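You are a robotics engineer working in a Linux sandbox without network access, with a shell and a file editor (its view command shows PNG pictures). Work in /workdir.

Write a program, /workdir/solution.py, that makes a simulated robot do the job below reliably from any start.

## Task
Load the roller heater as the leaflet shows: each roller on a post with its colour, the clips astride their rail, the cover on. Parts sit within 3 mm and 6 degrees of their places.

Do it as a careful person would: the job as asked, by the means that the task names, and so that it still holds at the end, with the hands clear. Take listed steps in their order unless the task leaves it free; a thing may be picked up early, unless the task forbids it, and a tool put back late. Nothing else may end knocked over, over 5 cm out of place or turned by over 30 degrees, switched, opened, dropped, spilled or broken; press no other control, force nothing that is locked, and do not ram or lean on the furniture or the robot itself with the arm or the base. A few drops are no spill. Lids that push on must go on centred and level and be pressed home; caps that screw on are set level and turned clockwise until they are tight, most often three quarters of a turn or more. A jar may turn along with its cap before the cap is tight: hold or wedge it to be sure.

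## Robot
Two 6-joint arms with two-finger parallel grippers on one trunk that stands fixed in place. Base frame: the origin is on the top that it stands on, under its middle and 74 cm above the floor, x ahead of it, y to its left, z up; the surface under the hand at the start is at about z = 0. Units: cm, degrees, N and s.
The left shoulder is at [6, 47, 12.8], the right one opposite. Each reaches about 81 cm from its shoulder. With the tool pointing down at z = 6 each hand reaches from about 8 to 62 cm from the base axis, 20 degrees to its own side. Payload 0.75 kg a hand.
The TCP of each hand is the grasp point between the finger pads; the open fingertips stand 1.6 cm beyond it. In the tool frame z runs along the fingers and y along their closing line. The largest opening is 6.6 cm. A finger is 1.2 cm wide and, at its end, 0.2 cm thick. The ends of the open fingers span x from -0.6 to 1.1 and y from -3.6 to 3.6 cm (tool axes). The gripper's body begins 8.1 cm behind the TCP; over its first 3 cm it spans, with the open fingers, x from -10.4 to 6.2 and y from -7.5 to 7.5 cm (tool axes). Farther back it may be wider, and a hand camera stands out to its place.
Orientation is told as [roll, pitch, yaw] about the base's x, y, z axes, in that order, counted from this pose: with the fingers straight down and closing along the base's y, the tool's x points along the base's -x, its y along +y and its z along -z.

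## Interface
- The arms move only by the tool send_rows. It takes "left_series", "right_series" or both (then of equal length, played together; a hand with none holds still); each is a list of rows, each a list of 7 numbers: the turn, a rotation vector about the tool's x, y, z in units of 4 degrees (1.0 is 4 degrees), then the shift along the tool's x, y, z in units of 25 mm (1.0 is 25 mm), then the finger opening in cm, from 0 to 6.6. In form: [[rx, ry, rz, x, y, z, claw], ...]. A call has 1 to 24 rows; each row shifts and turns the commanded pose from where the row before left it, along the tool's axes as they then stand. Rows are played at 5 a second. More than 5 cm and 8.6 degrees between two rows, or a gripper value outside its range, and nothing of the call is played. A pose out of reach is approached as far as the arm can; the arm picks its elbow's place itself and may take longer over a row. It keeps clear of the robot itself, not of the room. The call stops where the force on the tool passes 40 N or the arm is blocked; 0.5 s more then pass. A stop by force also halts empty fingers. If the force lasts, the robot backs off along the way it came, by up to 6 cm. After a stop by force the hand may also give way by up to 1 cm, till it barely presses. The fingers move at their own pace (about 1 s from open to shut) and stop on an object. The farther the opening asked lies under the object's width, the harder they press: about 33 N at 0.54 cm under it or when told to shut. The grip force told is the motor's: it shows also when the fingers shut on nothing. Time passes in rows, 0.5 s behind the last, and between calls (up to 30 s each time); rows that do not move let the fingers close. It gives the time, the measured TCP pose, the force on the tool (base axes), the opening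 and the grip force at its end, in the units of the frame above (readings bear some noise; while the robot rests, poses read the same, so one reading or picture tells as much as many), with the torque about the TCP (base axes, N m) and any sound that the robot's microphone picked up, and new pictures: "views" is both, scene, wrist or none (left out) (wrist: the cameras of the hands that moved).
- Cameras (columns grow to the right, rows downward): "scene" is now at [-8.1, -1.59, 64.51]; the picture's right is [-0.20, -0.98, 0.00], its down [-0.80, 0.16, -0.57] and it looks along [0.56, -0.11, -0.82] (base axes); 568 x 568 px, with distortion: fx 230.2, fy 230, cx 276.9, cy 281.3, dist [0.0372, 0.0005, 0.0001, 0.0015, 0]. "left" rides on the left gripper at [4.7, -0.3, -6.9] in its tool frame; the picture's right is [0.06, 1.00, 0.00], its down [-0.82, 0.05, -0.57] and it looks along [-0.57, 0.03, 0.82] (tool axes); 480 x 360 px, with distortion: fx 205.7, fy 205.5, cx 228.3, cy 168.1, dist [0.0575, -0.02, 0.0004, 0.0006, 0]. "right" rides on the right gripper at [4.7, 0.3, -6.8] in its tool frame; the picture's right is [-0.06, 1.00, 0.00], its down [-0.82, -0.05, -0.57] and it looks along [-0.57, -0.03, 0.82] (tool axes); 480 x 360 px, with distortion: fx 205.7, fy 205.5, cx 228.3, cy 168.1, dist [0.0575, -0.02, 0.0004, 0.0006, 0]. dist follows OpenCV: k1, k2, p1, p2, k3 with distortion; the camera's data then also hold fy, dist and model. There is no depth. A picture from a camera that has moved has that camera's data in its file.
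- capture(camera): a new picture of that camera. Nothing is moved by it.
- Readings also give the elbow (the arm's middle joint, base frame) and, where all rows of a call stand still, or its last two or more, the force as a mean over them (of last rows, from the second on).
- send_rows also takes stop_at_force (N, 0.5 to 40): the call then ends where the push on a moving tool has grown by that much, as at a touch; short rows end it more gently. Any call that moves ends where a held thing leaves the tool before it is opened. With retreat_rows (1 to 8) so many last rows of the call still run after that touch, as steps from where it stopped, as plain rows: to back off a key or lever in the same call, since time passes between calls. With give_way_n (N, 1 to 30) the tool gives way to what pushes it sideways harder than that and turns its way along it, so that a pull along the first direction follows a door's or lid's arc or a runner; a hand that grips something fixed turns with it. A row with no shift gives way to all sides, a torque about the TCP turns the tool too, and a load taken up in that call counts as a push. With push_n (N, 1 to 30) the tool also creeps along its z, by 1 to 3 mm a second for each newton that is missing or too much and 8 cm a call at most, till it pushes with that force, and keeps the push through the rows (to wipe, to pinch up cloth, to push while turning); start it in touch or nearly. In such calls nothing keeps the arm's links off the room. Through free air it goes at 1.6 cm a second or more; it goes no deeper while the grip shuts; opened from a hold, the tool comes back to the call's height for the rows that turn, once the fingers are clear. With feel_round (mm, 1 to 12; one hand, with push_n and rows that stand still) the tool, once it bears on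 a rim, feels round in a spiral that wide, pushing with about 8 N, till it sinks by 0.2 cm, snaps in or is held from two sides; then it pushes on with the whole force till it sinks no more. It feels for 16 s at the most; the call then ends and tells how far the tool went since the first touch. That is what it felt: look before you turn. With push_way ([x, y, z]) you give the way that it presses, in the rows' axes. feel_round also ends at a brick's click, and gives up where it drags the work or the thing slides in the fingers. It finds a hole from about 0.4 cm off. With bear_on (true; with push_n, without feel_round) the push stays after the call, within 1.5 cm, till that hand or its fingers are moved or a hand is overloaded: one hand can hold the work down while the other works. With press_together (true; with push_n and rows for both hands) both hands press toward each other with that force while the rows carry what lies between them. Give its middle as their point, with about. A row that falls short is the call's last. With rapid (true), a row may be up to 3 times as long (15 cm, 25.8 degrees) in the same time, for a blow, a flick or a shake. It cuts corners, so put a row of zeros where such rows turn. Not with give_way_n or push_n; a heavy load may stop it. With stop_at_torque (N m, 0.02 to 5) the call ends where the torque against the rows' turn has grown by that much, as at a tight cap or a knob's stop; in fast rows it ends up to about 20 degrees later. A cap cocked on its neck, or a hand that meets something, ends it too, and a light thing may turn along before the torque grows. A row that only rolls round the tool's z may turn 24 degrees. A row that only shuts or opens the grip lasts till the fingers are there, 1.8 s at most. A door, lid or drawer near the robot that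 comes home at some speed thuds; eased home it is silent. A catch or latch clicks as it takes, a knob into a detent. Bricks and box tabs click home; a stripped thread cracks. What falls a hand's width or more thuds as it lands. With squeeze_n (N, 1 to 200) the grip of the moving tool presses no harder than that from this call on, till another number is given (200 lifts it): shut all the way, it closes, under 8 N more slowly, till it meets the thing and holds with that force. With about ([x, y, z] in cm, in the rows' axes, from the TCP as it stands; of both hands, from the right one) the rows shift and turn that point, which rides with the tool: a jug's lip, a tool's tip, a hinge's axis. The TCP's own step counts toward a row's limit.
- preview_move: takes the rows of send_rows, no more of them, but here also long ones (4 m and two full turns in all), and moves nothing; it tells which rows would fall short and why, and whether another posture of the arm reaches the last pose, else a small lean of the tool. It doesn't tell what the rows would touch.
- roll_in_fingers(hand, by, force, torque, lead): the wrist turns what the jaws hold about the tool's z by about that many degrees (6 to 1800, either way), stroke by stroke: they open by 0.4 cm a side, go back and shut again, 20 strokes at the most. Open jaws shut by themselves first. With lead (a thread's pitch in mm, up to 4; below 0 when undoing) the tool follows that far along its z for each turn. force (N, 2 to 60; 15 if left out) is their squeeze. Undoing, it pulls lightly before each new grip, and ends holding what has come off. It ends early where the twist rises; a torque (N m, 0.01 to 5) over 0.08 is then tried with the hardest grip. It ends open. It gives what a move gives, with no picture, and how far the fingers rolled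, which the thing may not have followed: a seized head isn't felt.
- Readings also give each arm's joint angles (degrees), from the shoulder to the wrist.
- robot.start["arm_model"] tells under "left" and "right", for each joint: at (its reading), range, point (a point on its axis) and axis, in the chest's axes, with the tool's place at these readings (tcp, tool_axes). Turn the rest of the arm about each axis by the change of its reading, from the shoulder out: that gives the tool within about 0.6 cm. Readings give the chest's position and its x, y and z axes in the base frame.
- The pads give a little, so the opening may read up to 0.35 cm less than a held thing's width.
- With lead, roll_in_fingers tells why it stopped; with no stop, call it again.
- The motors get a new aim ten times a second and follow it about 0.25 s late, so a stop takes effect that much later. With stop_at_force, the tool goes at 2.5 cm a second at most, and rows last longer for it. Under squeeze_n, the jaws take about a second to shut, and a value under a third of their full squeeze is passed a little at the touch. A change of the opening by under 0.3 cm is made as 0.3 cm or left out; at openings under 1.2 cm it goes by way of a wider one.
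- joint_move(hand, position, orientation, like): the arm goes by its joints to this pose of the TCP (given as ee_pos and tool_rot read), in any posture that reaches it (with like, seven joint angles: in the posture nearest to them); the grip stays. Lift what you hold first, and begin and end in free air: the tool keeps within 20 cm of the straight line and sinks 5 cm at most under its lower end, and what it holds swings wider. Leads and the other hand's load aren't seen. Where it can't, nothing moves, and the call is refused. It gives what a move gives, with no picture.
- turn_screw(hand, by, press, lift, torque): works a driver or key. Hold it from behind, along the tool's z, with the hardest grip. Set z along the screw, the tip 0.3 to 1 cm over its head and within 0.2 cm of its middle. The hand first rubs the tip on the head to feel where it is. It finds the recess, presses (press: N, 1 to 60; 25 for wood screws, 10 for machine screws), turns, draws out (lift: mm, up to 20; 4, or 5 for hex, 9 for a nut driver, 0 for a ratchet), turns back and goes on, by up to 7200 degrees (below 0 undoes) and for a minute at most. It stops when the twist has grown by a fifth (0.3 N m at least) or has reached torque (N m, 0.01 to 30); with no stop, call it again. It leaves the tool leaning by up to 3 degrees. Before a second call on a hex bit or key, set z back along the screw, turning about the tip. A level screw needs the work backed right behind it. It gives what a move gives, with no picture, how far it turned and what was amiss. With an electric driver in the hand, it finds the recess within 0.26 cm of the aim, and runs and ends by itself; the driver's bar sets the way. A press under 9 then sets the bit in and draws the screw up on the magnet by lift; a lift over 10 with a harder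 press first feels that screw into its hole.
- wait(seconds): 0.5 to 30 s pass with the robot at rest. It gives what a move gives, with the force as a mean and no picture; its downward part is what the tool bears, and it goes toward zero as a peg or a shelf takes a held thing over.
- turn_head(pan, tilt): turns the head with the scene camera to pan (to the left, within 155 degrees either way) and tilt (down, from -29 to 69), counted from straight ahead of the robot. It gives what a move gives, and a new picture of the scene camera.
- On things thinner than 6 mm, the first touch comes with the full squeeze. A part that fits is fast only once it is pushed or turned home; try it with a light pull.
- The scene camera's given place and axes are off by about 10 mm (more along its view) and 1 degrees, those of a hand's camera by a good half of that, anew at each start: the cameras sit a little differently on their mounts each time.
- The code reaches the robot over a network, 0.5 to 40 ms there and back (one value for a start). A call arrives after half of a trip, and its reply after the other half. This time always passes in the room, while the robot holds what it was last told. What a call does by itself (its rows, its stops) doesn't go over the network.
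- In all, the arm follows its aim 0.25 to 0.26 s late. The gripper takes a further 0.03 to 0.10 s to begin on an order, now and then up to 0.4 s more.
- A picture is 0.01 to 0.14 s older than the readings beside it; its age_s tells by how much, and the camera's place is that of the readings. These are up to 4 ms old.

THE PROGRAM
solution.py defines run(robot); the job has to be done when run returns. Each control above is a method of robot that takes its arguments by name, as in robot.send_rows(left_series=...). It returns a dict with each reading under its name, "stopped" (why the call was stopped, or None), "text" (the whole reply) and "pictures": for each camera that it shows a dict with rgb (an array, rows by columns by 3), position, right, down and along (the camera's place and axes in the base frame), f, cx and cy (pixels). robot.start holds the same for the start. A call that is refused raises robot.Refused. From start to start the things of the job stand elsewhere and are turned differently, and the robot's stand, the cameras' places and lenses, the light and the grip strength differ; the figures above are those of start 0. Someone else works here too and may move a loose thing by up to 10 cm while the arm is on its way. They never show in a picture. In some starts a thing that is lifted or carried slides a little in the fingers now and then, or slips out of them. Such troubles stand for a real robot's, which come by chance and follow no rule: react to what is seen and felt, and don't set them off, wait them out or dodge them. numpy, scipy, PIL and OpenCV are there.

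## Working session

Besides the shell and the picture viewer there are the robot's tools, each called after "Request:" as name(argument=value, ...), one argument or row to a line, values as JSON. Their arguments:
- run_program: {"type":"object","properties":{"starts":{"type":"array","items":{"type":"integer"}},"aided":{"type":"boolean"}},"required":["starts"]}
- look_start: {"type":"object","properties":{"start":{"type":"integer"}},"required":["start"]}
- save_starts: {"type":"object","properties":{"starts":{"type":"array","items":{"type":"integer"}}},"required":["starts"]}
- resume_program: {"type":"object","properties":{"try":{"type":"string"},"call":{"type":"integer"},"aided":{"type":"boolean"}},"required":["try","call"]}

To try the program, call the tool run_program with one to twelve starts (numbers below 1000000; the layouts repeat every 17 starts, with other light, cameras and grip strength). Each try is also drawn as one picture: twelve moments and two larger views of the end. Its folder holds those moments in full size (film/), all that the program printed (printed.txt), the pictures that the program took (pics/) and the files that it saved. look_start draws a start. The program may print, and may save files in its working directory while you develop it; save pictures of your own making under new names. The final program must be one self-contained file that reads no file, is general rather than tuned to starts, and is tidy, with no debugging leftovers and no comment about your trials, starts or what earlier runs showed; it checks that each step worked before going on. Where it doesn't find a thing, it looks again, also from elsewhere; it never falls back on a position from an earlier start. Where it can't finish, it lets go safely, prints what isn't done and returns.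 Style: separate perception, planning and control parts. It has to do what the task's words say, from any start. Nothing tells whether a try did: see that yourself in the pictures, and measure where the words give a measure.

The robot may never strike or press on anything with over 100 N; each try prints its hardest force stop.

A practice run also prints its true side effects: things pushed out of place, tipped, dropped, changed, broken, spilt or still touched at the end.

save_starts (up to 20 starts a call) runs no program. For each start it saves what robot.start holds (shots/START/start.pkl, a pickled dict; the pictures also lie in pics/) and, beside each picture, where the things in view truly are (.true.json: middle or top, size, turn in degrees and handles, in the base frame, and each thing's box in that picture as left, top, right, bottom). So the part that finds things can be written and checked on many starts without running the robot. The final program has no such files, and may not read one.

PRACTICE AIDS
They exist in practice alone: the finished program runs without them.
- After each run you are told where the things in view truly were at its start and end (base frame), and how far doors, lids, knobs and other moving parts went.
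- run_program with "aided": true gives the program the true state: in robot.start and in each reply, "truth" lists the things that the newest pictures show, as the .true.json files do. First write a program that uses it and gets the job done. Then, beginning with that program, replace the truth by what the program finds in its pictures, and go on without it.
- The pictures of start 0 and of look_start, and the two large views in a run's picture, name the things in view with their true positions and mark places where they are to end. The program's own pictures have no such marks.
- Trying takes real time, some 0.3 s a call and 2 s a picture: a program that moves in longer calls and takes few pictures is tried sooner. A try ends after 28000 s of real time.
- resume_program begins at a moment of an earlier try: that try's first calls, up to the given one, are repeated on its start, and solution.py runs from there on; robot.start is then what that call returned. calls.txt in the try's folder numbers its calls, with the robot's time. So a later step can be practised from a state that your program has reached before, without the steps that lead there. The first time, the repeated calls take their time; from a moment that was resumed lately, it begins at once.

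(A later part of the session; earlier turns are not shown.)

```bash
cd /workdir && cat src/45_search.py src/50_find.py src/55_calib.py
```

```text
def grid(radius, step):
    """Level shifts within a disc."""
    ticks = np.arange(-(radius // step), radius // step + 1) * step
    x, y = np.meshgrid(ticks, ticks)
    inside = np.hypot(x, y) <= radius + 1e-6
    return np.c_[x[inside], y[inside], 0 * x[inside]]


def match(view, shape, T, shifts, stuffs, others=()):
    """How well the shape's patches of these stuffs agree with the view, at each shift from T.

    Where one of the other things shows the same stuff, the view tells nothing.
    """
    eye = apply(inverse(T), view.eye)
    toward = unit(shape.middle - eye)
    across = unit(np.cross(toward, [0.6, 0.8, 0.01]))
    ticks = np.linspace(-shape.radius, shape.radius, 25)
    through = shape.middle + np.stack(np.meshgrid(ticks, ticks), -1).reshape(-1, 2) @ [across, np.cross(toward, across)]
    depth, seen = shape.cast(eye, through)
    points = np.where((seen != NOTHING)[:, None], eye + unit(through - eye) * depth[:, None], through)
    solid = ((seen != NOTHING) & (seen != CLEAR)).reshape(25, 25).astype(np.uint8)
    near = cv2.dilate(solid, np.ones((5, 5))).ravel() > 0
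    for other, place in others:
        near &= ~np.isin(other.cast(apply(inverse(place), view.eye), apply(inverse(place) @ T, through))[1], stuffs)
    if not near.any():
        return np.zeros(len(shifts))
    points, seen = points[near], seen[near]
    pixels = view.project(apply(T, points) + shifts[:, None])
    open_to_view = ~view.hidden(pixels)
    weight = open_to_view / np.maximum(open_to_view.sum(1, keepdims=True), 1)
    score = 0
    for stuff in stuffs:
        value, wanted = view.sample(view.map_of(stuff), pixels), (seen == stuff).astype(float)
        mean, share = (weight * value).sum(1), weight @ wanted
        variances = ((weight * value ** 2).sum(1) - mean ** 2 + 0.005) * (share - share ** 2 + 0.002)
        score = score + ((weight * value) @ wanted - mean * share) / np.sqrt(variances)
    return score / len(stuffs) * np.sqrt(ramp(open_to_view.mean(1), 0.0, 0.6))


def best_shifts(view, shape, starts, shifts, stuffs, count):
    """The best few (score, pose), trying each of the starting poses at each of the shifts."""
    best = []
    for T in starts:
        score = match(view, shape, T, shifts, stuffs)
        best.append((score.max(), shifted(T, shifts[score.argmax()])))
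    return sorted(best, key=lambda entry: -entry[0])[:count]


def search(view, shape, starts, radius, step, stuffs, count=1):
    return best_shifts(view, shape, starts, grid(radius, step), stuffs, count)


def turned(T, angles):
    """The pose turned about the vertical through its origin, by each of the angles."""
    return [pose(turn(2, angle) @ T[:3, :3], T[:3, 3]) for angle in angles]


FOOT = 0.5  # about the height at which a loose part stands, on a tray or on the table


def spots(view, stuff, height, radius, ring=None, length=0.0, least=0.3, count=12):
    """Where at that height a disc or a bar of the stuff shows, with none of it in a ring round it."""
    step = 0.2
    x, y = np.meshgrid(np.arange(0, 66, step), np.arange(-70, 70, step))
    pixels = view.project(np.stack([x, y, np.full_like(x, height)], -1))
    value = view.sample(view.map_of(stuff), pixels) * ~view.hidden(pixels)
    offsets = np.stack(np.meshgrid(*2 * [np.arange(-30, 31) * step]), -1)
    yaws, scores = np.arange(0, 180, 15 if length else 180), []
    for yaw in yaws:
        along, across = np.moveaxis(np.abs(offsets @ turn(2, yaw)[:2, :2]), -1, 0)
        distance = np.hypot(np.maximum(along - length / 2, 0), across)
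        kernel = (distance <= radius) / (distance <= radius).sum()
        if ring:
            band = (distance >= ring[0]) & (distance <= ring[1])
            kernel = kernel - 1.3 * band / band.sum()
        scores.append(cv2.filter2D(value, -1, kernel))
    score, found = np.max(scores, 0), []
    while len(found) < count and score.max() > least:
        cell = np.unravel_index(score.argmax(), score.shape)
        found.append((x[cell], y[cell], yaws[np.argmax([each[cell] for each in scores])]))
        score[np.hypot(x - x[cell], y - y[cell]) < 1.8 + length] = 0
    return found


def fit_heater(view, loaded, guess, doubt=spread((0.05, 0.05, 0.3), (0.1, 0.1, 0.03)), reaches=(8, 5, 4, 3)):
    fit = Fit(view, heater_shape(loaded), guess, doubt, reaches)
    return fit if fit.good(10, 0.6) else None


def find_heater(view, loaded, near=None, radius=32.0, swing=180):
    """Search for the heater round a pose, or on the whole table."""
    shape, stuffs = heater_shape(loaded), (DARK, PURPLE, PINK, GREEN)
    starts = turned(upright(30, 0) if near is None else near, np.arange(-swing, swing, 10) + 5)
    rough = search(view, shape, starts, radius, min(2.0, radius / 5), stuffs, count=4)
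    fine = [search(view, shape, turned(T, (-6, -3, 0, 3, 6)), 2.0, 0.4, stuffs)[0] for _, T in rough]
    for score, T in sorted(fine, key=lambda entry: -entry[0])[:2]:
        fit = fit_heater(view, loaded, T, spread((0.05, 0.05, 3), (1, 1, 0.03)), (12, 9, 6, 4, 3, 2.5))
        if score > 0.2 and fit and fit.support >= 70:
            return fit
    return None


def find_heater_askew(view, loaded, near):
    """Search for the heater in a view whose camera may point some degrees away from where it is read to."""
    for axis, angle in ((0, 0), *itertools.product((0, 1), (-7, 7))):
        tipped = copy.copy(view)
        tipped.camera = turned_about(view.camera, turn(axis, angle), view.eye)
        fit = find_heater(tipped, loaded, near, 7, 15)
        if fit:
            return fit
    return None


def part_doubt(kind, shift, tilt, swing):
    return spread((tilt, tilt, 0.001 if kind.round else swing), shift)


def scored_fit(view, kind, guess, doubt, reaches, others):
    fit = Fit(view, kind.shape, guess, doubt, reaches, others)
    fit.score = match(view, kind.shape, fit.pose, np.zeros((1, 3)), [kind.stuff], others)[0]
    return fit


def fit_part(view, kind, guess, shift=0.3, tilt=0.3, swing=3.0, reaches=(6, 4, 3, 2.5), others=()):
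    """Fit a part that should be within about that shift, tilt and turn of the guess."""
    fit = scored_fit(view, kind, guess, part_doubt(kind, shift, tilt, swing), reaches, others)
    return fit if fit.good(25, 0.4) and fit.score > 0.4 else None


def merit(fit):
    return fit.score + fit.share if fit else 0.0


def best_of(fits):
    return max(filter(None, fits), key=merit, default=None)


def find_near(view, kind, guess, radius, swing, others):
    step = 4 if kind is COVER else 12
    starts = [guess] if kind.round else turned(guess, np.arange(-(swing // step), swing // step + 1) * step)
    apart_from_others = view.without(kind.stuff, others)
    rough = search(apart_from_others, kind.shape, starts, radius, max(0.15, radius / 12), [kind.stuff], 3)
    tilt = 0.3 if tilt_of(guess) < 1 else 3
    return best_of(fit_part(view, kind, T, tilt=tilt, swing=6, others=others) for score, T in rough if score > 0.35)


def find_part(view, kind, guess, radius, swing=0, others=()):
    """Search for a part within a radius and a turn of the guess. A clip is tried crosswise too: it looks much alike."""
    fit = find_near(view, kind, guess, radius, swing, others)
    crosswise = kind is CLIP and find_near(view, kind, guess @ upright(0, 0, 0, 90), radius, max(swing, 24), others)
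    return crosswise if merit(crosswise) > merit(fit) + 0.1 else fit


def find_seated(view, kind, seat, others):
    """A part on its seat, or some way up its post or rail."""
    play = 0.25 if kind is COVER else 0.1
    return best_of(fit_part(view, kind, shifted(seat, rise * Z), (play, play, 0.3), 0.6 * kind.lean, 2, others=others)
                   for rise in np.arange(0, kind.entry + 0.3, 0.5))


def merged(kind, sightings, felt):
    """How a part sits on its seat, from sightings (pose, eye) and from the height at which it was felt to stop.

    A sighting tells little of how far off the part is, since blur changes its size.
    """
    middles = np.array([apply(T, kind.shape.middle) for T, _ in sightings])
    rays = unit(middles - [eye for _, eye in sightings])
    along = rays[:, :, None] * rays[:, None]
    across, about = np.eye(3) - 0.99 * along, along + 0.15 * np.eye(3)
    if felt is not None:
        across, middles = np.r_[across, [np.diag(0.02 * Z)]], np.r_[middles, [kind.shape.middle + felt * Z]]
    middle, spin = (np.linalg.solve(weights.sum(0), np.einsum("kij,kj->i", weights, values))
                    for weights, values in ((across, middles), (about, [to_twist(T)[:3] for T, _ in sightings])))
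    R = Rotation.from_rotvec(spin).as_matrix()
    return pose(R, middle - R @ kind.shape.middle)


def find_held(view, kind, tool, grasp, others):
    """A part between the fingers, which may have slid or swivelled there."""
    def fit_at(T):
        return fit_part(view, kind, T, 0.25, 2.5, 2.5, (8, 6, 4, 3, 2.5), others)

    fit = fit_at(tool @ inverse(grasp.tool))
    if fit and fit.score > 0.55 and fit.share > 0.6 and not (kind.round and grasp.makeshift):
        return fit
    slides = grid(1.5, 0.25)[:, :2] @ tool[:3, [0, 2]].T
    angles = [0] if kind.round and is_lengthwise(grasp) else range(-48, 49, 6)
    swivelled = [tool @ turned_about(inverse(grasp.tool), turn(1, angle), grasp.pinch) for angle in angles]
    return best_of([fit, *(fit_at(T) for _, T in best_shifts(view, kind.shape, swivelled, slides, [kind.stuff], 6))])


def handle_spots(view, foot):
    return spots(view, MAROON, foot + COVER_TOP + 1.3, 0.7, (2.2, 3.0), 5.6, 0.5, 3)


def find_standing(view, kind):
    """The poses of all parts of a kind that stand on the table or on a tray, and how doubtful each is."""
    if kind.round:
        size, radius, swing = kind.blocks[0, 2], 0.4, 0
        places = spots(view, kind.stuff, FOOT + ROLLER_HEIGHT, 0.42 * size, (0.62 * size, 0.92 * size), least=0.2)
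    elif kind is CLIP:
        places, radius, swing = spots(view, YELLOW, FOOT + 2.2, 1.1, least=0.5), 1.0, 48
    else:
        places, radius, swing = handle_spots(view, FOOT), 1.5, 12
    found = []
    for x, y, yaw in places:
        fit = find_part(view, kind, upright(x, y, FOOT, yaw), radius, swing)
        if fit and fit.score > 0.55 and fit.share > 0.5 and -1.6 < fit.pose[2, 3] - FOOT < 1.0:
            middle = apply(fit.pose, kind.shape.middle)
            x, y, _ = view.unproject(view.project(middle), FOOT + kind.shape.middle[2])
            found.append((upright(x, y, FOOT, yaw_of(fit.pose)), np.trace(fit.covariance[3:, 3:])))
    return found


def find_stains(view, kind, floor):
    """Points at which a part may lie, any way up, on a floor of that height."""
    height = floor + kind.shows_at
    places = handle_spots(view, floor) if kind is COVER else spots(view, kind.stuff, height, 0.7, least=0.55)
    return [np.array([x, y, height]) for x, y, _ in places]


def top_evidence(view, kind, place):
    """How plainly a roller shows a tinted disc, not a dark bore, within the white rim where this pose has its top."""
    evidence, ring = 0.0, kind.blocks[0, 2] * np.array([turn(2, angle)[:, 0] for angle in range(0, 360, 20)])
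    for height, out in ((0, -1), (ROLLER_HEIGHT, 1)):
        pixels = view.project(apply(place, np.array([0.2 * ring, 0.75 * ring]) + height * Z))
        middle, rim = np.log(np.median(view.sample(view.rgb, pixels), 1) + 5)
        tinted = ramp((middle - rim) @ TINTS[kind.stuff], 0.08, 0.15)
        hollow = (1 - tinted) * ramp((rim - middle).mean(), 0.5, 0.9)
        facing = out * place[:3, 2] @ unit(view.eye - apply(place, height * Z))
        evidence += out * (tinted - hollow) * ramp(facing, 0.12, 0.4) * (1 - view.hidden(pixels).mean())
    return evidence


def right_way_up(views, kind, place, needed):
    """The pose, turned end over end if it is a roller's and the views give that much evidence for it."""
    if kind.round and sum(top_evidence(view, kind, place) for view in views) < -needed:
        return place @ pose(turn(0, 180), ROLLER_HEIGHT * Z)
    return place


def triangulate(views, stuff, near):
    """The middle of the patch of that stuff that the views share round a point."""
    points = near + grid(4.0, 0.25) + np.arange(max(0.8 - near[2], -6), 8, 0.25)[:, None, None] * Z
    votes = np.zeros(points.shape[:2])
    for view in views:
        patches = np.where(view.blind > 0, 0.3, view.map_of(stuff)).astype(np.float32)
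        votes = votes + view.sample(cv2.GaussianBlur(patches, (0, 0), 4), view.project(points))
    return points[votes >= 0.9 * votes.max()].mean(0) if votes.max() > 0.45 * len(views) else None


def attitudes(kind):
    """Rotations that cover all ways that a part may lie."""
    count = np.arange(160 if kind.round else 110)
    tilts = np.degrees(np.arccos(1 - 2 * count / count[-1]))
    return [turn(2, 137.5 * k) @ turn(1, tilt) @ turn(2, spin) for k, tilt in zip(count, tilts)
            for spin in range(0, 180, 180 if kind.round else 20) if kind.rests or tilt < 50]


def fit_jointly(views, kind, guess, others):
    """Fit a part to several views at once. Returns how well it agrees with them, and its pose."""
    carry = adjoint(pose(p=kind.shape.middle))
    loose = carry @ part_doubt(kind, 0.4, 6, 6) @ carry.T
    for reach in (8, 8, 6, 5, 4, 3):
        fits = [Fit(view, kind.shape, guess, loose, [reach], others) for view in views]
        weights = [np.linalg.inv(fit.covariance + spread(0.3, 0.08)) for fit in fits]
        pull = sum(weight @ to_twist(inverse(guess) @ fit.pose) for weight, fit in zip(weights, fits))
        guess = guess @ from_twist(np.linalg.solve(sum(weights), pull))
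    fits = [scored_fit(view, kind, guess, spread(0.3, 0.05), [3], others) for view in views]
    return np.average([merit(fit) for fit in fits], weights=[fit.expected + 1 for fit in fits]) / 2, guess


def find_fallen(views, kind, near, others):
    """The pose of a part that lies any way round a point, from several views, or None."""
    middle = triangulate(views, kind.stuff, near)
    if middle is None:
        return None
    guesses, shifts = [pose(R, middle - R @ kind.shape.middle) for R in attitudes(kind)], grid(0.6, 0.3)
    guesses.sort(key=lambda T: -sum(match(view, kind.shape, T, shifts, [kind.stuff]).max() for view in views))
    for _ in range(2):
        agreement, place = max((fit_jointly(views, kind, T, others) for T in guesses[:16]), key=lambda entry: entry[0])
        guesses = [turned_about(place, place[:3, :3] @ R @ place[:3, :3].T, apply(place, kind.shape.middle))
                   for R in (turn(0, 0), turn(0, 180), turn(2, 90))]
    sunk = max(-kind.span(place)[0], 0)
    return shifted(right_way_up(views, kind, place, 0), sunk * Z) if agreement > 0.6 and sunk < 1.5 else None


def wood_votes(view, points):
    """Votes for and against bare wood at these points. Those against count less, since things hide the table."""
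    pixels = view.project(points)
    hue, saturation, value = np.moveaxis(cv2.cvtColor(view.sample(view.rgb, pixels), cv2.COLOR_RGB2HSV), -1, 0)
    return np.where((hue > 15) & (hue < 50) & (saturation > 0.27) & (value > 60), 1.0, -0.5) * ~view.hidden(pixels)


# ---- Calibration ------------------------------------------------------------

OFFSET_DOUBT = np.array([1.2, 1.2, 1.2, 4.0, 4.0, 4.0])
SLACK_DOUBT = np.r_[np.radians([0.3] * 3), [0.1] * 3]
CAMERA_DOUBT = spread(0.25, 0.1)
UNCALIBRATED_DOUBT = spread(4.0, 1.2)
SCENE_DOUBT = spread(1.0, (0.7, 0.7, 1.2))


class HandModel:
    """Where a hand and its camera truly are, given the joints' readings."""

    def __init__(self, hand, mount):
        self.hand, self.mount = hand, mount
        self.reset()

    def reset(self):
        self.offsets, self.slack, self.doubt = np.zeros(6), np.eye(4), UNCALIBRATED_DOUBT

    def tool(self, q):
        return forward_kinematics(self.hand, q + self.offsets) @ self.slack

    def joints(self, tool):
        return inverse_kinematics(self.hand, tool @ inverse(self.slack)) - self.offsets

    def view(self, picture, q, opening):
        tool = self.tool(q)
        view = View(picture, tool @ self.mount, self.doubt)
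        for side in (-1, 1):
            view.mask(apply(tool, finger_outline(side, opening)))
        return view

    def fit_mount(self, picture, opening):
        """Find the camera's place on the hand from the fingers' outline. Tells whether it did."""
        view, shape = View(picture, self.mount, spread(0.4, (0.35, 0.35, 0.6))), finger_shape(opening)
        points, normals, _ = shape.outline(view.eye)
        shifts = np.array(list(itertools.product(np.arange(-1.7, 1.71, 0.13), repeat=3)))[:, None]
        dark = cv2.GaussianBlur(ramp(view.rgb.max(2), 100, 50), (0, 0), 1.5)
        inside, outside = (view.sample(dark, view.project(shifts + points[::2] + k * normals[::2]))
                           for k in (-0.1, 0.1))
        guess = pose(p=shifts[(inside - outside).mean(1).argmax(), 0])
        fit = Fit(view, shape, guess, spread(0.01, 0.05), (8, 5, 3, 2.5))
        if fit.good(70, 0.7):
            self.mount = inverse(fit.pose) @ self.mount
        return fit.good(70, 0.7)


def calibrate(models, sightings, heater):
    """Fit the joints' offsets to sightings (hand, readings, fit) of the heater.

    Returns the heater's pose and how badly each sighting disagrees, in standard deviations.
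    """
    seen, scales = [], []
    for _, _, fit in sightings:
        seen.append(inverse(fit.view.camera) @ fit.pose)
        carry = adjoint(inverse(seen[-1]))
        covariance = np.linalg.inv(fit.information + 1e-3 * np.eye(6)) + carry @ CAMERA_DOUBT @ carry.T
        scales.append(np.linalg.inv(np.linalg.cholesky(covariance)))

    def misses(x):
        for hand, values in zip(HANDS, x[3:].reshape(2, 12)):
            models[hand].offsets, models[hand].slack = values[:6] * OFFSET_DOUBT, from_twist(values[6:] * SLACK_DOUBT)
        place = upright(x[0], x[1], 0, x[2])
        rows = [scale @ to_twist(inverse(models[hand].tool(q) @ models[hand].mount @ T) @ place)
                for (hand, q, _), T, scale in zip(sightings, seen, scales)]
        return np.concatenate([*rows, x[3:]])

    x = least_squares(misses, np.r_[heater[:2, 3], yaw_of(heater), np.zeros(24)], max_nfev=12).x
    return upright(x[0], x[1], 0, x[2]), np.linalg.norm(misses(x)[:-24].reshape(-1, 6), axis=1)
```

```bash
cd /workdir && cat src/60_table.py src/70_plan.py
```

```text
# ---- What is known of the table ---------------------------------------------

CELLS = np.stack(np.meshgrid(np.arange(0, 60, 0.5), np.arange(-60, 60, 0.5), [0.0]), -1)[:, :, 0]
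AMONG_POSTS = 7.0  # about the height at which a part lies that has fallen on the heater

# Obstacles are rounded upright prisms: x, y, yaw, half x, half y, radius, top.
ROBOT = [(0, 0, 0, 0, 0, 6.0, 5.0), (-2, 0, 0, 0, 0, 3.5, 70.0),
         *((*shoulder(hand)[:2], 0, 0, 0, radius, top)
           for hand in HANDS for radius, top in ((10.5, 1.5), (7.0, 7.5), (4.0, 18.0)))]


def prisms_of(blocks, place):
    return [(*place[:2, 3], yaw_of(place), half_x, half_y, radius, place[2, 3] + top)
            for half_x, half_y, radius, top in blocks]


def bulk_of(kind, place):
    if tilt_of(place) < 1:
        return prisms_of(kind.blocks, place)
    corners = kind.corners(place)
    middle, size, yaw = cv2.minAreaRect(corners[:, :2].astype(np.float32))
    return [(*middle, yaw, size[0] / 2, size[1] / 2, 0, corners[:, 2].max())]


def clearance(points, prisms):
    """How far each point lies outside the nearest prism."""
    gap = np.full(points.shape[:-1], 20.0)
    for x, y, yaw, half_x, half_y, radius, top in prisms:
        out = np.abs((points[..., :2] - (x, y)) @ turn(2, yaw)[:2, :2]) - (half_x, half_y)
        aside = np.hypot(*np.moveaxis(np.maximum(out, 0), -1, 0)) + np.minimum(out.max(-1), 0) - radius
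        gap = np.minimum(gap, np.maximum(aside, points[..., 2] - top))
    return gap


class Part:
    """A loose part. One that is seen nearly upright is taken to stand."""

    def __init__(self, kind, place, doubt=0.0):
        self.kind, self.grasps = kind, kind.grasps
        self.seen_at(place, doubt)

    def seen_at(self, place, doubt=0.0):
        self.middle, self.doubt = apply(place, self.kind.shape.middle), doubt
        if tilt_of(place) < self.kind.lean + 2:
            place = upright(*(self.middle - self.kind.shape.middle[2] * Z), yaw_of(place))
        self.place = place


class Hold:
    """A part in a hand, and the pose that it came from. Its place and foot are in the tool's frame."""

    def __init__(self, kind, hand, grasp, origin):
        self.kind, self.hand, self.origin = kind, hand, origin
        self.held_by(grasp)

    def held_by(self, grasp):
        self.grasp, self.grasps, self.place = grasp, [grasp], inverse(grasp.tool)
        self.foot = self.place[:3, 3]


class Table:
    """The heater, its loaded slots, the parts that are loose or in a hand, and where the table is bare.

    lost      the kind of the part that went missing last, and the point at which to look for it
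    mishaps   the tool poses at which picking or placing has gone wrong
    bare      for each cell of the table, the sum of the votes on whether it is bare
    """

    def __init__(self):
        self.heater, self.loaded, self.loose, self.hold = None, frozenset(), [], None
        self.lost, self.mishaps, self.bare = None, [], np.zeros(CELLS.shape[:2])

    def seat(self, slot):
        return self.heater @ SLOTS[slot][1]

    def open_slots(self):
        """The empty slots of the leaflet's first unfinished step."""
        empty = [slot for slot in range(len(SLOTS)) if slot not in self.loaded]
        return [slot for slot in empty if SLOTS[slot][0] is SLOTS[empty[0]][0]]

    def needed(self):
        return Counter(kind for slot, (kind, _) in enumerate(SLOTS) if slot not in self.loaded)

    def missing(self):
        """The kinds of which fewer parts are known than are still needed."""
        return list(self.needed() - Counter(part.kind for part in self.loose))

    def on_heater(self, point):
        return (np.abs(apply(inverse(self.heater), point)[:2]) < (13.5, 7.5)).all()

    def strays(self):
        return [part for part in self.loose if self.on_heater(part.middle)]

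    def candidates(self):
        """The parts that may go next: the one in the hand, any that lie on the heater, else all of the step."""
        parts = [part for part in self.loose if part.kind is SLOTS[self.open_slots()[0]][0]]
        return [self.hold] if self.hold else [part for part in parts if part in self.strays()] or parts

    def note(self, part):
        """Enter a part, unless a better sighting has one there. A doubtful sighting may be farther off its part."""
        same = [other for other in self.loose if np.linalg.norm(other.middle - part.middle)
                < 2.0 + (other.kind is part.kind) * min(14 * max(other.doubt, part.doubt), 1.6)]
        if all(other.doubt >= part.doubt for other in same):
            self.loose = [other for other in self.loose if other not in same] + [part]

    def lose(self, kind, place, radius=0.0):
        """A part is gone from that place, and others within the radius may have been knocked."""
        point = apply(place, kind.shape.middle)
        point[2] = (AMONG_POSTS if self.on_heater(point) else FOOT) + kind.shows_at
        self.loose, self.lost = [part for part in self.loose if apart(part.place, place) > radius], (kind, point)

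    def things(self, parts=()):
        """The heater and these parts, each as (shape, pose)."""
        return [(heater_shape(self.loaded), self.heater), *((part.kind.shape, part.place) for part in parts)]

    def prisms(self, without=(), also_loaded=(), leeway=0.0):
        """What a hand has to keep clear of. Loose parts count as smaller by the leeway."""
        prisms = [*ROBOT, *prisms_of([(13.5, 7.5, 0, DECK_TOP)], self.heater),
                  *prisms_of([(0.3, 6.1, 0, RAIL_TOP)], self.heater @ upright(RAIL_X, 0))]
        for slot, (kind, _) in enumerate(SLOTS):
            if slot in self.loaded or slot in also_loaded:
                prisms += bulk_of(kind, self.seat(slot))
            elif kind.round:
                prisms += prisms_of([(0, 0, POST_RADIUS[kind.stuff], POST_TOP - DECK_TOP)], self.seat(slot))
        for part in self.loose:
            if part not in without:
                prisms += [(*plan, radius - leeway, top) for *plan, radius, top in bulk_of(part.kind, part.place)]
        return prisms

    def is_bare(self, points):
        cells = ((points[..., :2] - CELLS[0, 0, :2]) / 0.5).round().astype(int)
        column, line = np.moveaxis(np.clip(cells, 0, np.array(CELLS.shape[1::-1]) - 1), -1, 0)
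        return self.bare[line, column] > 0

    def rule_out(self, point):
        self.bare[np.linalg.norm(CELLS - point, axis=-1) < 3] = -np.inf


# =============================================================================
# Planning
# =============================================================================

CARRY = 13.5  # the height of a carried part's lowest point
PICK_MARGIN, RELEASE_MARGIN = 1.8, 0.7
RELAY_COST = 5.0
SIDE_ROOM = 59.5  # how far to either side the arms may go, since a wall may stand beside the table
GUARD = 16.5  # the robot lets the knuckles come no nearer than about this to the foot of their arm
KNUCKLES = np.array([(0, -3.5, -3.5), (0, 3.5, -3.5)])
LOWEST_JOINTS, HIGHEST_JOINTS = np.array([-130, -90, 27, -95, 20, -160]), np.array([130, 62, 158, 95, 119, 160])
WIDE_AIMS = ((30, 20), (30, 42), (45, 26))
FURTHER_AIMS = ((16, 8), (44, 4), (46, 46), (18, 30), (30, 56), (54, 14))

# A part goes to a slot, with its place in the heater's frame, or to a place on the table, with no slot.
Move = namedtuple("Move", "cost hand part grasp pick_turn slot place")


def reaches(q):
    return ((q > LOWEST_JOINTS) & (q < HIGHEST_JOINTS)).all(-1)


def carried(tools, points):
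    """Points of the tool's frame, for a stack of tool poses."""
    return points @ np.swapaxes(tools[..., :3, :3], -1, -2) + tools[..., None, :3, 3]


def outreach(points):
    """How far the hand reaches toward the leaflet, which leans at the back of the table."""
    return (points[..., 0] - 0.5 * points[..., 2]).max(-1) - 46


def trespass(hand, tools):
    """By how much the arm comes too near to a side wall or to the robot itself, for a stack of tool poses."""
    bearing, lean = np.radians(np.moveaxis(inverse_kinematics(hand, tools), -1, 0)[:2])
    elbow, body = shoulder(hand)[1] + UPPER_ARM[2] * np.sin(lean) * np.sin(bearing), carried(tools, HAND_BODY)
    aside = np.maximum(np.abs(elbow) + 3.5, np.abs(body[..., 1]).max(-1)) - SIDE_ROOM
    guarded = GUARD - np.linalg.norm(carried(tools, KNUCKLES) - shoulder(hand) * [1, 1, 0.25], axis=-1).min(-1)
    inside = 1.5 - clearance(body, ROBOT).min(-1)
    return np.maximum(aside, 0) + 0.3 * np.maximum(guarded, 0) ** 2 + 3 * np.maximum(inside, 0)


def roomy(hand, tool):
    """The tool's pose, shifted on the level as little as will give the arm room."""
    shifts = grid(9, 1.5)
    costs = 10 * trespass(hand, np.array([shifted(tool, by) for by in shifts])) + np.linalg.norm(shifts, axis=1)
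    return shifted(tool, shifts[costs.argmin()])


def within_reach(model, tool, pivot):
    """The tool's pose, leant toward the shoulder about the pivot as far as the arm needs it."""
    axis = unit(np.cross(Z, shoulder(model.hand) - pivot))
    for angle in np.arange(0, 20, 0.5):
        leant = turned_about(tool, Rotation.from_rotvec(np.radians(angle) * axis).as_matrix(), pivot)
        if model.joints(leant)[2] > LOWEST_JOINTS[2]:
            break
    return leant


def swing(model, start, end):
    """Poses on an arc round the shoulder, turning as the joints do on their straight way."""
    first, last, centre = model.joints(start), model.joints(end), shoulder(model.hand)
    a, b = (np.array([np.hypot(x, y), np.arctan2(y, x), z]) for x, y, z in (T[:3, 3] - centre for T in (start, end)))

    def pose_at(t):
        radius, bearing, z = a + t * (b - a)
        return pose(model.tool(first + t * (last - first))[:3, :3],
                    centre + [radius * np.cos(bearing), radius * np.sin(bearing), z])

    step = 20 * max((to_twist(inverse(pose_at(t)) @ pose_at(t + 0.05)) for t in (0, 0.5, 0.95)), key=np.linalg.norm)
    count = int(max(np.linalg.norm(step[3:]) / 3.0, np.degrees(np.linalg.norm(step[:3])) / 7.0)) + 1
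    return [roomy(model.hand, pose_at(k / count)) for k in range(1, count)] + [end]


def aloft(kind, place):
    """The pose at which a part is carried over a place."""
    return shifted(place, max(CARRY - kind.span(place)[0], 0) * Z)


def drawn_back(tool, rise):
    """The tool's pose, drawn back along its fingers until it has risen by that much."""
    return shifted(tool, tool[:3, 2] * rise / tool[2, 2])


def way_up(tool):
    """The way up between the fingers, scaled to rise by 1."""
    way = Z - tool[2, 1] * tool[:3, 1]
    return way / way[2]


def overshoot(grasp):
    """How far along the rail to aim a clip: it swivels toward the camera as it slides, the more if the hand leans."""
    return 0.02 + 0.0002 * (180 - tilt_of(grasp.tool)) ** 2


# ---- Where to look from -----------------------------------------------------

def vantages(model, aims, heights, pitches, ahead, asides=(0,)):
    """Tool poses that the arm reaches and from which its camera sees one of the aims, with their joint angles."""
    tools = []
    for aim, yaw, pitch, height, aside in itertools.product(aims, range(0, 360, 15), pitches, heights, asides):
        tool = tool_pose((0, 0, height), yaw, pitch)
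        eye, ray = apply(tool, model.mount[:3, 3]), tool[:3, :3] @ [-ahead, aside, 1]
        tools.append(shifted(tool, aim - eye - ray * (aim[2] - eye[2]) / ray[2]))
    tools = np.array(tools)
    q, points = model.joints(tools), carried(tools, hand_points(FULLY_OPEN))
    clear = (clearance(points, ROBOT).min(-1) > 3) & (outreach(points) < 0) & (trespass(model.hand, tools) == 0)
    good = reaches(q) & (q[:, 2] > 36) & (np.abs(q[:, 5]) < 110) & clear
    return tools[good], q[good]


def varied_vantages(model, aims, heights, count):
    """Vantages in postures that differ as much as they can."""
    tools, q = vantages(model, aims, heights, (-8, 4, 16, 28), 0.4)
    if not len(tools):
        return []
    spaced = q * [1, 1, 1, 2, 1, 0.5]
    gaps, chosen = -np.linalg.norm(spaced - spaced.mean(0), axis=1), []
    for _ in range(min(count, len(tools))):
        chosen.append(gaps.argmax())
        gaps = np.linalg.norm(spaced[:, None] - spaced[chosen], axis=2).min(1)
    return [tools[k] for k in chosen[:1] + sorted(chosen[1:], key=lambda k: q[k, 5])]


def heater_vantages(model, heater, count):
    return varied_vantages(model, apply(heater, [(x, 0, DECK_TOP) for x in (-5, 0, 5)]), (17, 23), count)


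def side_stations(models, table, slot, busy):
    """For each hand a (hand, tool pose) from which a clip's seat is seen across the rail, the better first."""
    stations, corners = [], CLIP.corners(SLOTS[slot][1])
    for hand, model in models.items():
        tools, q = vantages(model, [apply(table.heater, corners.mean(0))], [CARRY + 2], (0, 12, 24), 0.2,
                            (-0.7, -0.35, 0, 0.35, 0.7))
        eyes = apply(inverse(table.heater), carried(tools, model.mount[None, :3, 3])[:, 0])
        free = [(heater_shape(table.loaded).cast(eye, corners)[0] > np.linalg.norm(corners - eye, axis=1) - 1).mean()
                for eye in eyes]
        across, along, _ = np.abs(unit(eyes - corners.mean(0))).T
        costs = 0.15 * along + np.abs(q[:, 5]) / 1500 + 0.15 * (hand != busy) - np.square(free) * across.clip(0, 0.65)
        stations += [(costs[k], hand, tools[k]) for k in np.argsort(costs)[:1]]
    return [(hand, tool) for _, hand, tool in sorted(stations, key=lambda station: station[0])]


def stations_round(models, point):
    """A few (hand, tool pose) from which a point is seen from several sides."""
    hand = "left" if point[1] > 0 else "right"
    return [(hand, tool) for tool in varied_vantages(models[hand], [point], [max(17, point[2] + 9)], 4)]


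def survey_rounds(models):
    """Lists of (hand, tool pose) that cover the table, first coarsely, then closely."""
    for height, aims in itertools.product((26, 19), (WIDE_AIMS, FURTHER_AIMS)):
        stations = []
        for hand, (x, y) in itertools.product(HANDS, aims):
            tools, q = vantages(models[hand], [np.array([x, y * SIDE[hand], 3.0])], [height], (0, 10, 20, 30), 0.33)
            strain = (q[:, 5] / 90) ** 2 + ramp(q[:, 2], 60, 30) + (1 + tools[:, 2, 2]) * 10
            stations += [(hand, tools[k]) for k in np.argsort(strain)[:1]]
        yield stations


# ---- What to move, and how --------------------------------------------------

def share_in_sight(model, tools, points):
    """The share of the points that the camera sees beside the fingers, for a stack of tool poses."""
    seen = (points - carried(tools, model.mount[None, :3, 3])) @ tools[..., :3, :3]
    ahead, aside = -seen[..., 0] / seen[..., 2], np.abs(seen[..., 1]) / seen[..., 2]
    return ((ahead > -0.05) & (ahead < 0.4) & (aside < 0.9)).mean(-1)


def posture_costs(model, tools, rises, landmarks):
    """The cost to the arm of these tool poses, and of rising from them, first clear, then to carry."""
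    low, clear, carrying = (model.joints(shifted(tools, rise * Z)) for rise in (0, *rises))
    cost = 2 * ramp(carrying[:, 2], 45, 11) ** 2 + 2 * ramp(clear[:, 2], 45, 22) ** 2
    cost += (low[:, 5] / 160) ** 2 + ramp(carrying[:, 4], 112, 120) + 50 * (carrying[:, 4] > 122)
    cost += 10 * np.max([trespass(model.hand, shifted(tools, rise * Z)) for rise in (0, rises[1])], 0)
    for rise in rises if landmarks is not None else ():
        cost += 1.5 * np.exp(-8 * share_in_sight(model, shifted(tools, rise * Z), landmarks))
    return np.where(reaches(low) & reaches(clear), cost, np.inf)


def best_move(part, picks, puts, slot, place):
    total = picks.min(2) + puts.min(2)
    best = hand, grasp = np.unravel_index(total.argmin(), total.shape)
    pick_turn, put_turn = (part.kind.turns[costs[best].argmin()] for costs in (picks, puts))
    return Move(total[best], HANDS[hand], part, part.grasps[grasp], pick_turn, slot, place @ put_turn)


def cheapest(moves):
    return min((move for move in moves if move and np.isfinite(move.cost)), key=lambda move: move.cost, default=None)


class Planner:
    """Chooses the next move. Costs are arrays by hand, grasp and turn, infinite where a thing can't be done."""

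    def __init__(self, models, table):
        self.models, self.table, self.slot = models, table, None

    def site_costs(self, kind, grasps, place, prisms, seated=False):
        """The costs of holding a part at a place."""
        tools = place @ kind.turns @ np.array([[grasp.tool] for grasp in grasps])
        tilt, cant = np.degrees(np.arccos(np.clip([-tools[..., 2, 2], np.abs(tools[..., 2, 1])], -1, 1)))
        awkward = np.array([[grasp.makeshift + 4.0 * is_lengthwise(grasp)] for grasp in grasps])
        usable = (tilt < 60) & (cant > 55) & (seated * awkward == 0)
        cost = (awkward + (tilt / (kind.easy if seated else 35)) ** 2 + ((90 - cant) / 15) ** 2)[usable]
        tools, bottom = tools[usable], kind.span(place)[0]

        margin = RELEASE_MARGIN if seated else PICK_MARGIN
        points = carried(tools, np.array([hand_points(grasp.width + margin) for grasp in grasps])[usable.nonzero()[0]])
        near = [p for p in prisms if np.hypot(*(p[:2] - place[:2, 3])) < 26 + np.hypot(*p[3:5]) + p[5]]
        gap = np.minimum(clearance(points, near), points[..., 2] + 0.3 - min(bottom, FOOT)).min(-1, initial=20)
        cost += np.where(gap > -0.3, 2 * np.exp(-gap / 0.5), np.inf) + 0.5 * np.maximum(outreach(points) - 1, 0)
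        for failed in self.table.mishaps:
            alike = (tools[:, :3, :3] * failed[:3, :3]).sum((1, 2)) > 1 + 2 * np.cos(np.radians(25))
            cost += 2.5 * alike * (np.linalg.norm(tools[:, :3, 3] - failed[:3, 3], axis=1) < 2.5)

        rises = 1 + (kind.entry if seated else 1), max(CARRY - bottom, 2)
        landmarks = apply(self.table.heater, heater_shape(self.table.loaded).points[::3]) if seated else None
        costs = np.full((len(HANDS), *usable.shape), np.inf)
        costs[:, usable] = [cost + posture_costs(self.models[hand], tools, rises, landmarks) for hand in HANDS]
        return costs

    def pick_costs(self, part):
        """The costs of picking a part. If it is hemmed in, the hand may ease its loose neighbours aside."""
        if part is self.table.hold:
            return np.array([[[0 if hand == part.hand else np.inf]] for hand in HANDS])
        for leeway in (0.0, 0.5, 1.0):
            costs = self.site_costs(part.kind, part.grasps, part.place, self.table.prisms([part], leeway=leeway))
            if np.isfinite(costs).any():
                break
        return costs + 20 * leeway

    def seat_costs(self, slot, grasps=None, also_loaded=()):
        kind, prisms = SLOTS[slot][0], self.table.prisms(self.table.strays(), also_loaded)
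        grasps, seat = grasps or kind.grasps, self.table.seat(slot)
        costs = self.site_costs(kind, grasps, seat, prisms, seated=True)
        if kind is CLIP:  # a neighbour on the camera's side hides the divider that a clip is aimed by
            sides = -(seat @ kind.turns)[:, :3, 1]
            costs += 0.7 * (clearance(seat[:3, 3] + 3 * sides + 3 * Z, prisms) < 0)
        return costs

    def next_slot(self, picks):
        """The open slot that begins the cheapest order of filling them all, for parts that cost so much to pick."""
        handicap = np.minimum(picks.min(2), picks.min() + RELAY_COST).clip(0, 50)

        @functools.lru_cache(maxsize=None)
        def cost(slot, earlier):
            return min((self.seat_costs(slot, also_loaded=earlier).min(2) + handicap).min(), 100)

        return min(itertools.permutations(self.table.open_slots()),
                   key=lambda order: sum(cost(slot, frozenset(order[:k])) for k, slot in enumerate(order)))[0]

    def bare_places(self, part, attitude, hands, count):
        """Poses on the bare table, clear of everything else and handy for these hands."""
        corners = part.kind.corners(attitude)
        ticks = np.array(list(itertools.product(np.linspace(0, 1, 7), repeat=2)))
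        outline = np.c_[corners.min(0)[:2] - 1.0 + ticks * (np.ptp(corners, axis=0)[:2] + 2.0), 0 * ticks[:, 0]]
        shifts = CELLS[20:-16:4, 28:96:4].reshape(-1, 3)
        shifts = shifts[self.table.is_bare(outline + shifts[:, None]).mean(1) > 0.97]
        room = clearance(outline + shifts[:, None], self.table.prisms([part])).min(1)
        stretch = sum((np.linalg.norm((shifts - shoulder(hand))[:, :2], axis=1) - 42) ** 2 for hand in hands)
        order = np.argsort(stretch / 100 - np.minimum(room, 8) / 3 + ramp(np.linalg.norm(shifts, axis=1), 22, 12))
        return [shifted(attitude, shifts[k]) for k in order[room[order] > 1.0][:count]]

    def stopover(self, part, picks, onward, rests=(np.eye(4),)):
        """The best move to a place on the table from which a further move, with these costs, takes the part on."""
        kind, prisms, moves = part.kind, self.table.prisms([part]), []
        hands = [HANDS[costs.min((1, 2)).argmin()] for costs in (picks, onward)]
        for rest in rests:
            yaws = [0] if kind.round and tilt_of(rest) < 1 else range(0, 180 if tilt_of(rest) < 1 else 360, 45)
            for attitude in turned(rest, yaws):
                for place in self.bare_places(part, attitude, hands, max(24 // len(yaws), 4)):
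                    there = self.site_costs(kind, kind.grasps, place, prisms)
                    puts = self.site_costs(kind, part.grasps, place, prisms) if part is self.table.hold else there
                    move = best_move(part, picks, puts, None, place)
                    moves.append(move._replace(cost=move.cost + RELAY_COST + (there.min(2) + onward.min(2)).min()))
        return cheapest(moves)

    def turn_over(self, part, picks):
        """The best move that lays a part down so that a hand can stand it up from there."""
        tilts = np.array([[180 - tilt_of(grasp.tool)] for grasp in part.kind.grasps])
        onward = np.where(tilts < 56, (tilts / 35) ** 2, np.inf) * np.ones((len(HANDS), 1, 1))
        return self.stopover(part, picks, onward + 0.01 * picks.min((1, 2), keepdims=True).clip(0, 50), part.kind.rests)

    def refuge(self, hold):
        """Where to put down a part that isn't to go on."""
        move = self.stopover(hold, self.pick_costs(hold), self.pick_costs(hold))
        return move.place if move else hold.origin

    def next_move(self):
        """The next move, or None."""
        table = self.table
        options = sorted(((part, self.pick_costs(part)) for part in table.candidates()), key=lambda o: o[1].min())
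        if not table.hold or self.slot not in table.open_slots():
            self.slot = self.next_slot(options[0][1])
        seats = self.seat_costs(self.slot)
        move = cheapest(best_move(part, picks, self.seat_costs(self.slot, part.grasps) if table.hold else seats,
                                  self.slot, SLOTS[self.slot][1]) for part, picks in options)
        for part, picks in options:
            least = RELAY_COST + picks.min() + seats.min()
            if np.isfinite(least) and (not move or part is options[0][0] and move.cost > least):
                move = cheapest([move, self.stopover(part, picks, seats)]) or self.turn_over(part, picks)
        return move
```

```bash
cd /workdir && cat src/80_arm.py
```

```text
# =============================================================================
# Control
# =============================================================================

FIRM, SQUEEZE = 26.0, 28.0  # the hardest push and the grip, in newtons


class Setback(Exception):
    """A step did not work; the job takes stock before it goes on."""


def waypoints(start, end):
    """Poses from start to end, each within one row's limits of the one before."""
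    change = to_twist(inverse(start) @ end)
    count = int(max(np.degrees(np.linalg.norm(change[:3])) / 8.2, np.linalg.norm(change[3:]) / 4.5)) + 1
    return [start @ from_twist(change * (k + 1) / count) for k in range(count)]


def row(start, end, opening):
    step = to_twist(inverse(start) @ end)
    return np.r_[np.degrees(step[:3]) / 4, step[3:] / 2.5, opening].tolist()


class Arm:
    """Brings one hand to true poses, learning on the way by how much each joint trails its command.

    The bias corrects the sag and the friction that are expected, and is learnt in free air. In
    contact the soft joints serve as springs: thrust is the deflection that gives the push, and
    strain makes up for the rest of their lag but fades, so that the hand follows a guide.
    For the finest work the other joints are locked, and only the shoulder's lift and the wrist move.
    """

    FINE, COARSE = [1, 3, 4], [0, 2, 5]
    GAIN = np.array([0.7, 0.9, 0.7, 0.7, 0.7, 0.7])
    COMPLIANCE = 32.8 / np.array([80, 250, 250, 45, 45, 10])  # degrees that a joint gives way, per N cm / degree

    def __init__(self, robot, hand):
        self.robot, self.hand, self.opening = robot, hand, FULLY_OPEN
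        reading = read_tool_pose(robot.start, hand)
        self.model = HandModel(hand, inverse(reading) @ read_camera_pose(robot.start["pictures"][hand]))
        self.read(robot.start)
        self.goal, self.heading, self.bias, self.drags = self.tool, np.zeros(6), np.zeros((2, 6)), [5.0]
        self.command = forward_kinematics(hand, self.q + self.trail())
        self.unload()

    @property
    def tool(self):
        return self.model.tool(self.q)

    @property
    def load(self):
        """What bears the hand up, beyond the friction that the readings show on the way down."""
        return self.force[2] - np.median(self.drags[-9:])

    def read(self, reply):
        self.reading, self.q = reply, inverse_kinematics(self.hand, read_tool_pose(reply, self.hand))
        self.width, self.force = reply[self.hand + "_gripper_width"], np.array(reply[self.hand + "_wrist_force"])

    def unload(self):
        self.thrust, self.strain, self.pushes, self.locked = np.zeros(6), np.zeros(6), [0.0], None

    def lock(self, tool, point):
        """Keep the coarse joints as they are in that pose: their jerks would throw the point aside."""
        self.locked = self.model.joints(within_reach(self.model, tool, apply(tool, point)))
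        self.heading[self.COARSE] = 0, 0.4, 0

    def slopes(self, point):
        """How that point of the tool moves with a degree of each joint."""
        return np.array([apply(self.model.tool(self.q + step) - self.tool, point) for step in np.eye(6)])

    def attainable(self, goal, point):
        """The goal, leant about that point of the tool where reach is short or joints are locked."""
        target = apply(goal, point)
        if self.locked is None:
            return within_reach(self.model, goal, target)
        q, slopes = self.locked.copy(), self.slopes(point)[self.FINE]
        for _ in range(4):
            q[self.FINE] += np.linalg.solve(slopes.T, target - apply(self.model.tool(q), point))
        return self.model.tool(q)

    def trail(self):
        """By how much the joints trail through weight and friction."""
        reach = np.linalg.norm(self.goal[:2, 3] - shoulder(self.hand)[:2])
        sag, friction = self.bias + [[0, 0.25 - 0.035 * reach, -0.6, 0, -0.25, 0],
                                     [0.12, 0.42 + 0.014 * reach, 0.5, 0.1, 0.24, 0.15]]
        return sag + self.heading * friction

    def learn(self, lag):
        self.bias = self.bias + lag / 2 * [np.ones(6), self.heading]

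    def play(self, commands, **options):
        """Send commanded poses as rows."""
        path = [self.command]
        for command in commands:
            path += waypoints(path[-1], command)
        for first in range(0, len(path) - 1, 24):
            piece = path[first:first + 25]
            rows = [row(start, end, self.opening) for start, end in zip(piece, piece[1:])]
            reply = self.robot.send_rows(**{self.hand + "_series": rows}, **options)
            self.command = piece[-1]
            self.read(reply)
            if reply["stopped"] or "out of reach" in reply["text"]:
                self.resume_from(reply)
        astray = to_twist(inverse(self.command) @ read_tool_pose(reply, self.hand))
        if np.linalg.norm(astray[:3]) > np.radians(12) or np.linalg.norm(astray[3:]) > 7:
            self.resume_from(reply)
        return reply

    def resume_from(self, reply):
        self.command, self.goal, self.bias = read_tool_pose(reply, self.hand), self.tool, np.zeros((2, 6))
        self.unload()
        raise Setback(f"the {self.hand} arm stopped short: {reply['stopped'] or 'out of reach'}")

    def set_joints(self, command):
        """Send a nearby commanded pose as a joint move, which holds its aim better than a row. Tells if it went."""
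        angles = Rotation.from_matrix(command[:3, :3] @ TOOL_DOWN).as_euler("xyz", degrees=True)
        like = np.insert(inverse_kinematics(self.hand, command), 2, 0)
        try:
            reply = self.robot.joint_move(hand=self.hand, position=command[:3, 3].tolist(),
                                          orientation=angles.tolist(), like=like.tolist())
        except self.robot.Refused:
            return False
        self.command = command
        self.read(reply)
        if reply["stopped"]:
            self.resume_from(reply)
        return True

    def settle(self):
        """Command the very pose that is read: at the start and after a stop the command is known only roughly."""
        if self.set_joints(read_tool_pose(self.reading, self.hand)):
            self.goal = self.tool

    def follow(self, goals, point):
        """Move that point of the tool through true poses. Returns the joints' lag."""
        commands, wanted = [], self.q
        for goal in goals:
            self.goal = self.attainable(goal, point)
            last, wanted = wanted, self.model.joints(self.goal)
            self.heading = np.clip(self.heading + 8 * (wanted - last), -1, 1)
            commands.append(forward_kinematics(self.hand, wanted + self.trail() + self.thrust + self.strain))
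        if self.locked is None or not self.set_joints(commands[-1]):
            self.play(commands)
        return self.GAIN * (wanted - self.q)

    def miss(self, goal, point):
        """The shift that would bring that point of the tool to where the goal has it."""
        return apply(goal, point) - apply(self.tool, point)

    def travel(self, goal, point=np.zeros(3)):
        """Swing over to a pose that is clear of everything."""
        self.bias = np.zeros((2, 6))
        self.learn(0.5 * self.follow(swing(self.model, self.goal, self.attainable(goal, point)), point))

    def lower(self, goal, point, within=0.15, way_up=Z):
        """Come down on the goal through free air, or until the hand meets something. Returns the height left."""
        for _ in range(16):
            height = -self.miss(goal, point)[2]
            if height < within:
                break
            step = min(height, max(0.7, 0.55 * (height - 0.5)))
            lag = self.follow([shifted(goal, (height - step) * way_up)], point)
            if self.load > 6:
                break
            self.learn(lag)
            if height + self.miss(goal, point)[2] > 0.45:
                self.drags.append(max(self.force[2], self.drags[0]))
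        return -self.miss(goal, point)[2]

    def creep(self, goal, point):
        """Come down the last of the way in short steps, each only while that point is right over its place."""
        for _ in range(14):
            miss = self.miss(goal, point)
            if -miss[2] < 0.12:
                break
            step = 0.35 if np.linalg.norm(miss[:2]) < 0.08 else 0.0
            lag = self.follow([shifted(goal, max(-miss[2] - step, 0) * Z)], point)
            if self.load > 6:
                break
            self.learn(0.7 * lag)

    def press(self, goal, point, force):
        """Go down toward the goal along a guide, until it takes that force. Returns the height left."""
        slopes = self.slopes(point)[:, 2]
        give = self.COMPLIANCE * slopes
        high, low = (self.model.joints(self.attainable(shifted(goal, rise * Z), point)) for rise in (0.1, 0))
        for _ in range(40):
            height, push = -self.miss(goal, point)[2], self.pushes[-1]
            if height < 0.12 or push > force or push > 15 and np.linalg.norm(self.force) > 36:
                break
            stride = np.interp(push, (2, 7), (0.7, 0.25)) if self.locked is None else 0.25
            target = shifted(goal, max(height - stride, 0) * Z)
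            lag = self.follow([target], point)
            short = -self.miss(target, point)[2]
            self.pushes.append(max(push + 1.2 * short / (slopes @ give), 0))
            self.thrust = -self.pushes[-1] * give
            self.strain = 0.7 * self.strain + lag + self.GAIN * 10 * (high - low) * short
        return -self.miss(goal, point)[2]

    def relax(self):
        """Stop pressing or pulling, and stay where the hand has got to, without springing back."""
        self.goal, self.heading = self.tool, 0.6 * self.heading
        self.unload()
        self.follow([self.goal], np.zeros(3))

    def rock_up(self, goal, point, axis):
        """Work a tight part up toward the goal by rocking it about that point. Returns the height left.

        A plain pull would lift the light thing that the part sits on. Near the goal the pull is
        eased, so that the hand gets there only once that thing no longer hangs on the part.
        """
        rolls = [Rotation.from_rotvec(np.radians(angle) * axis).as_matrix() for angle in (2.5, *5 * (5, 0, -5, 0))]
        pull = 0.9
        for _ in range(24):
            height = self.miss(goal, point)[2]
            if height < 0:
                break
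            pulled = shifted(goal, min(pull - height, 0.45) * Z)
            self.follow([turned_about(pulled, R, apply(pulled, point)) for R in rolls], point)
            left = self.miss(goal, point)[2]
            self.strain += self.GAIN * (self.model.joints(shifted(goal, -left * Z)) - self.q)
            pull = np.clip(pull + 0.2 - (height - left), 0.6, 1.8)
        self.relax()
        return self.miss(goal, point)[2]

    def rise(self, height, point=np.zeros(3)):
        """Go straight up, gently at first, until that point of the tool is at the height."""
        start = self.goal
        self.unload()
        for _ in range(3):
            low = apply(self.tool, point)[2]
            if low > height - 0.5:
                return
            heights = np.r_[low + 0.1, low + 0.35, np.linspace(low, height, int((height - low) / 1.2) + 2)[1:]]
            self.learn(self.follow([shifted(start, rise * Z) for rise in heights - apply(start, point)[2]], point))

    def set_fingers(self, opening):
        self.opening = min(opening, FULLY_OPEN)
        self.play([self.command] * 2, squeeze_n=SQUEEZE)

    def picture(self):
        return self.play([self.command], views="wrist")["pictures"][self.hand]

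    def look(self):
        picture = self.picture()
        return self.model.view(picture, self.q, self.width)
```

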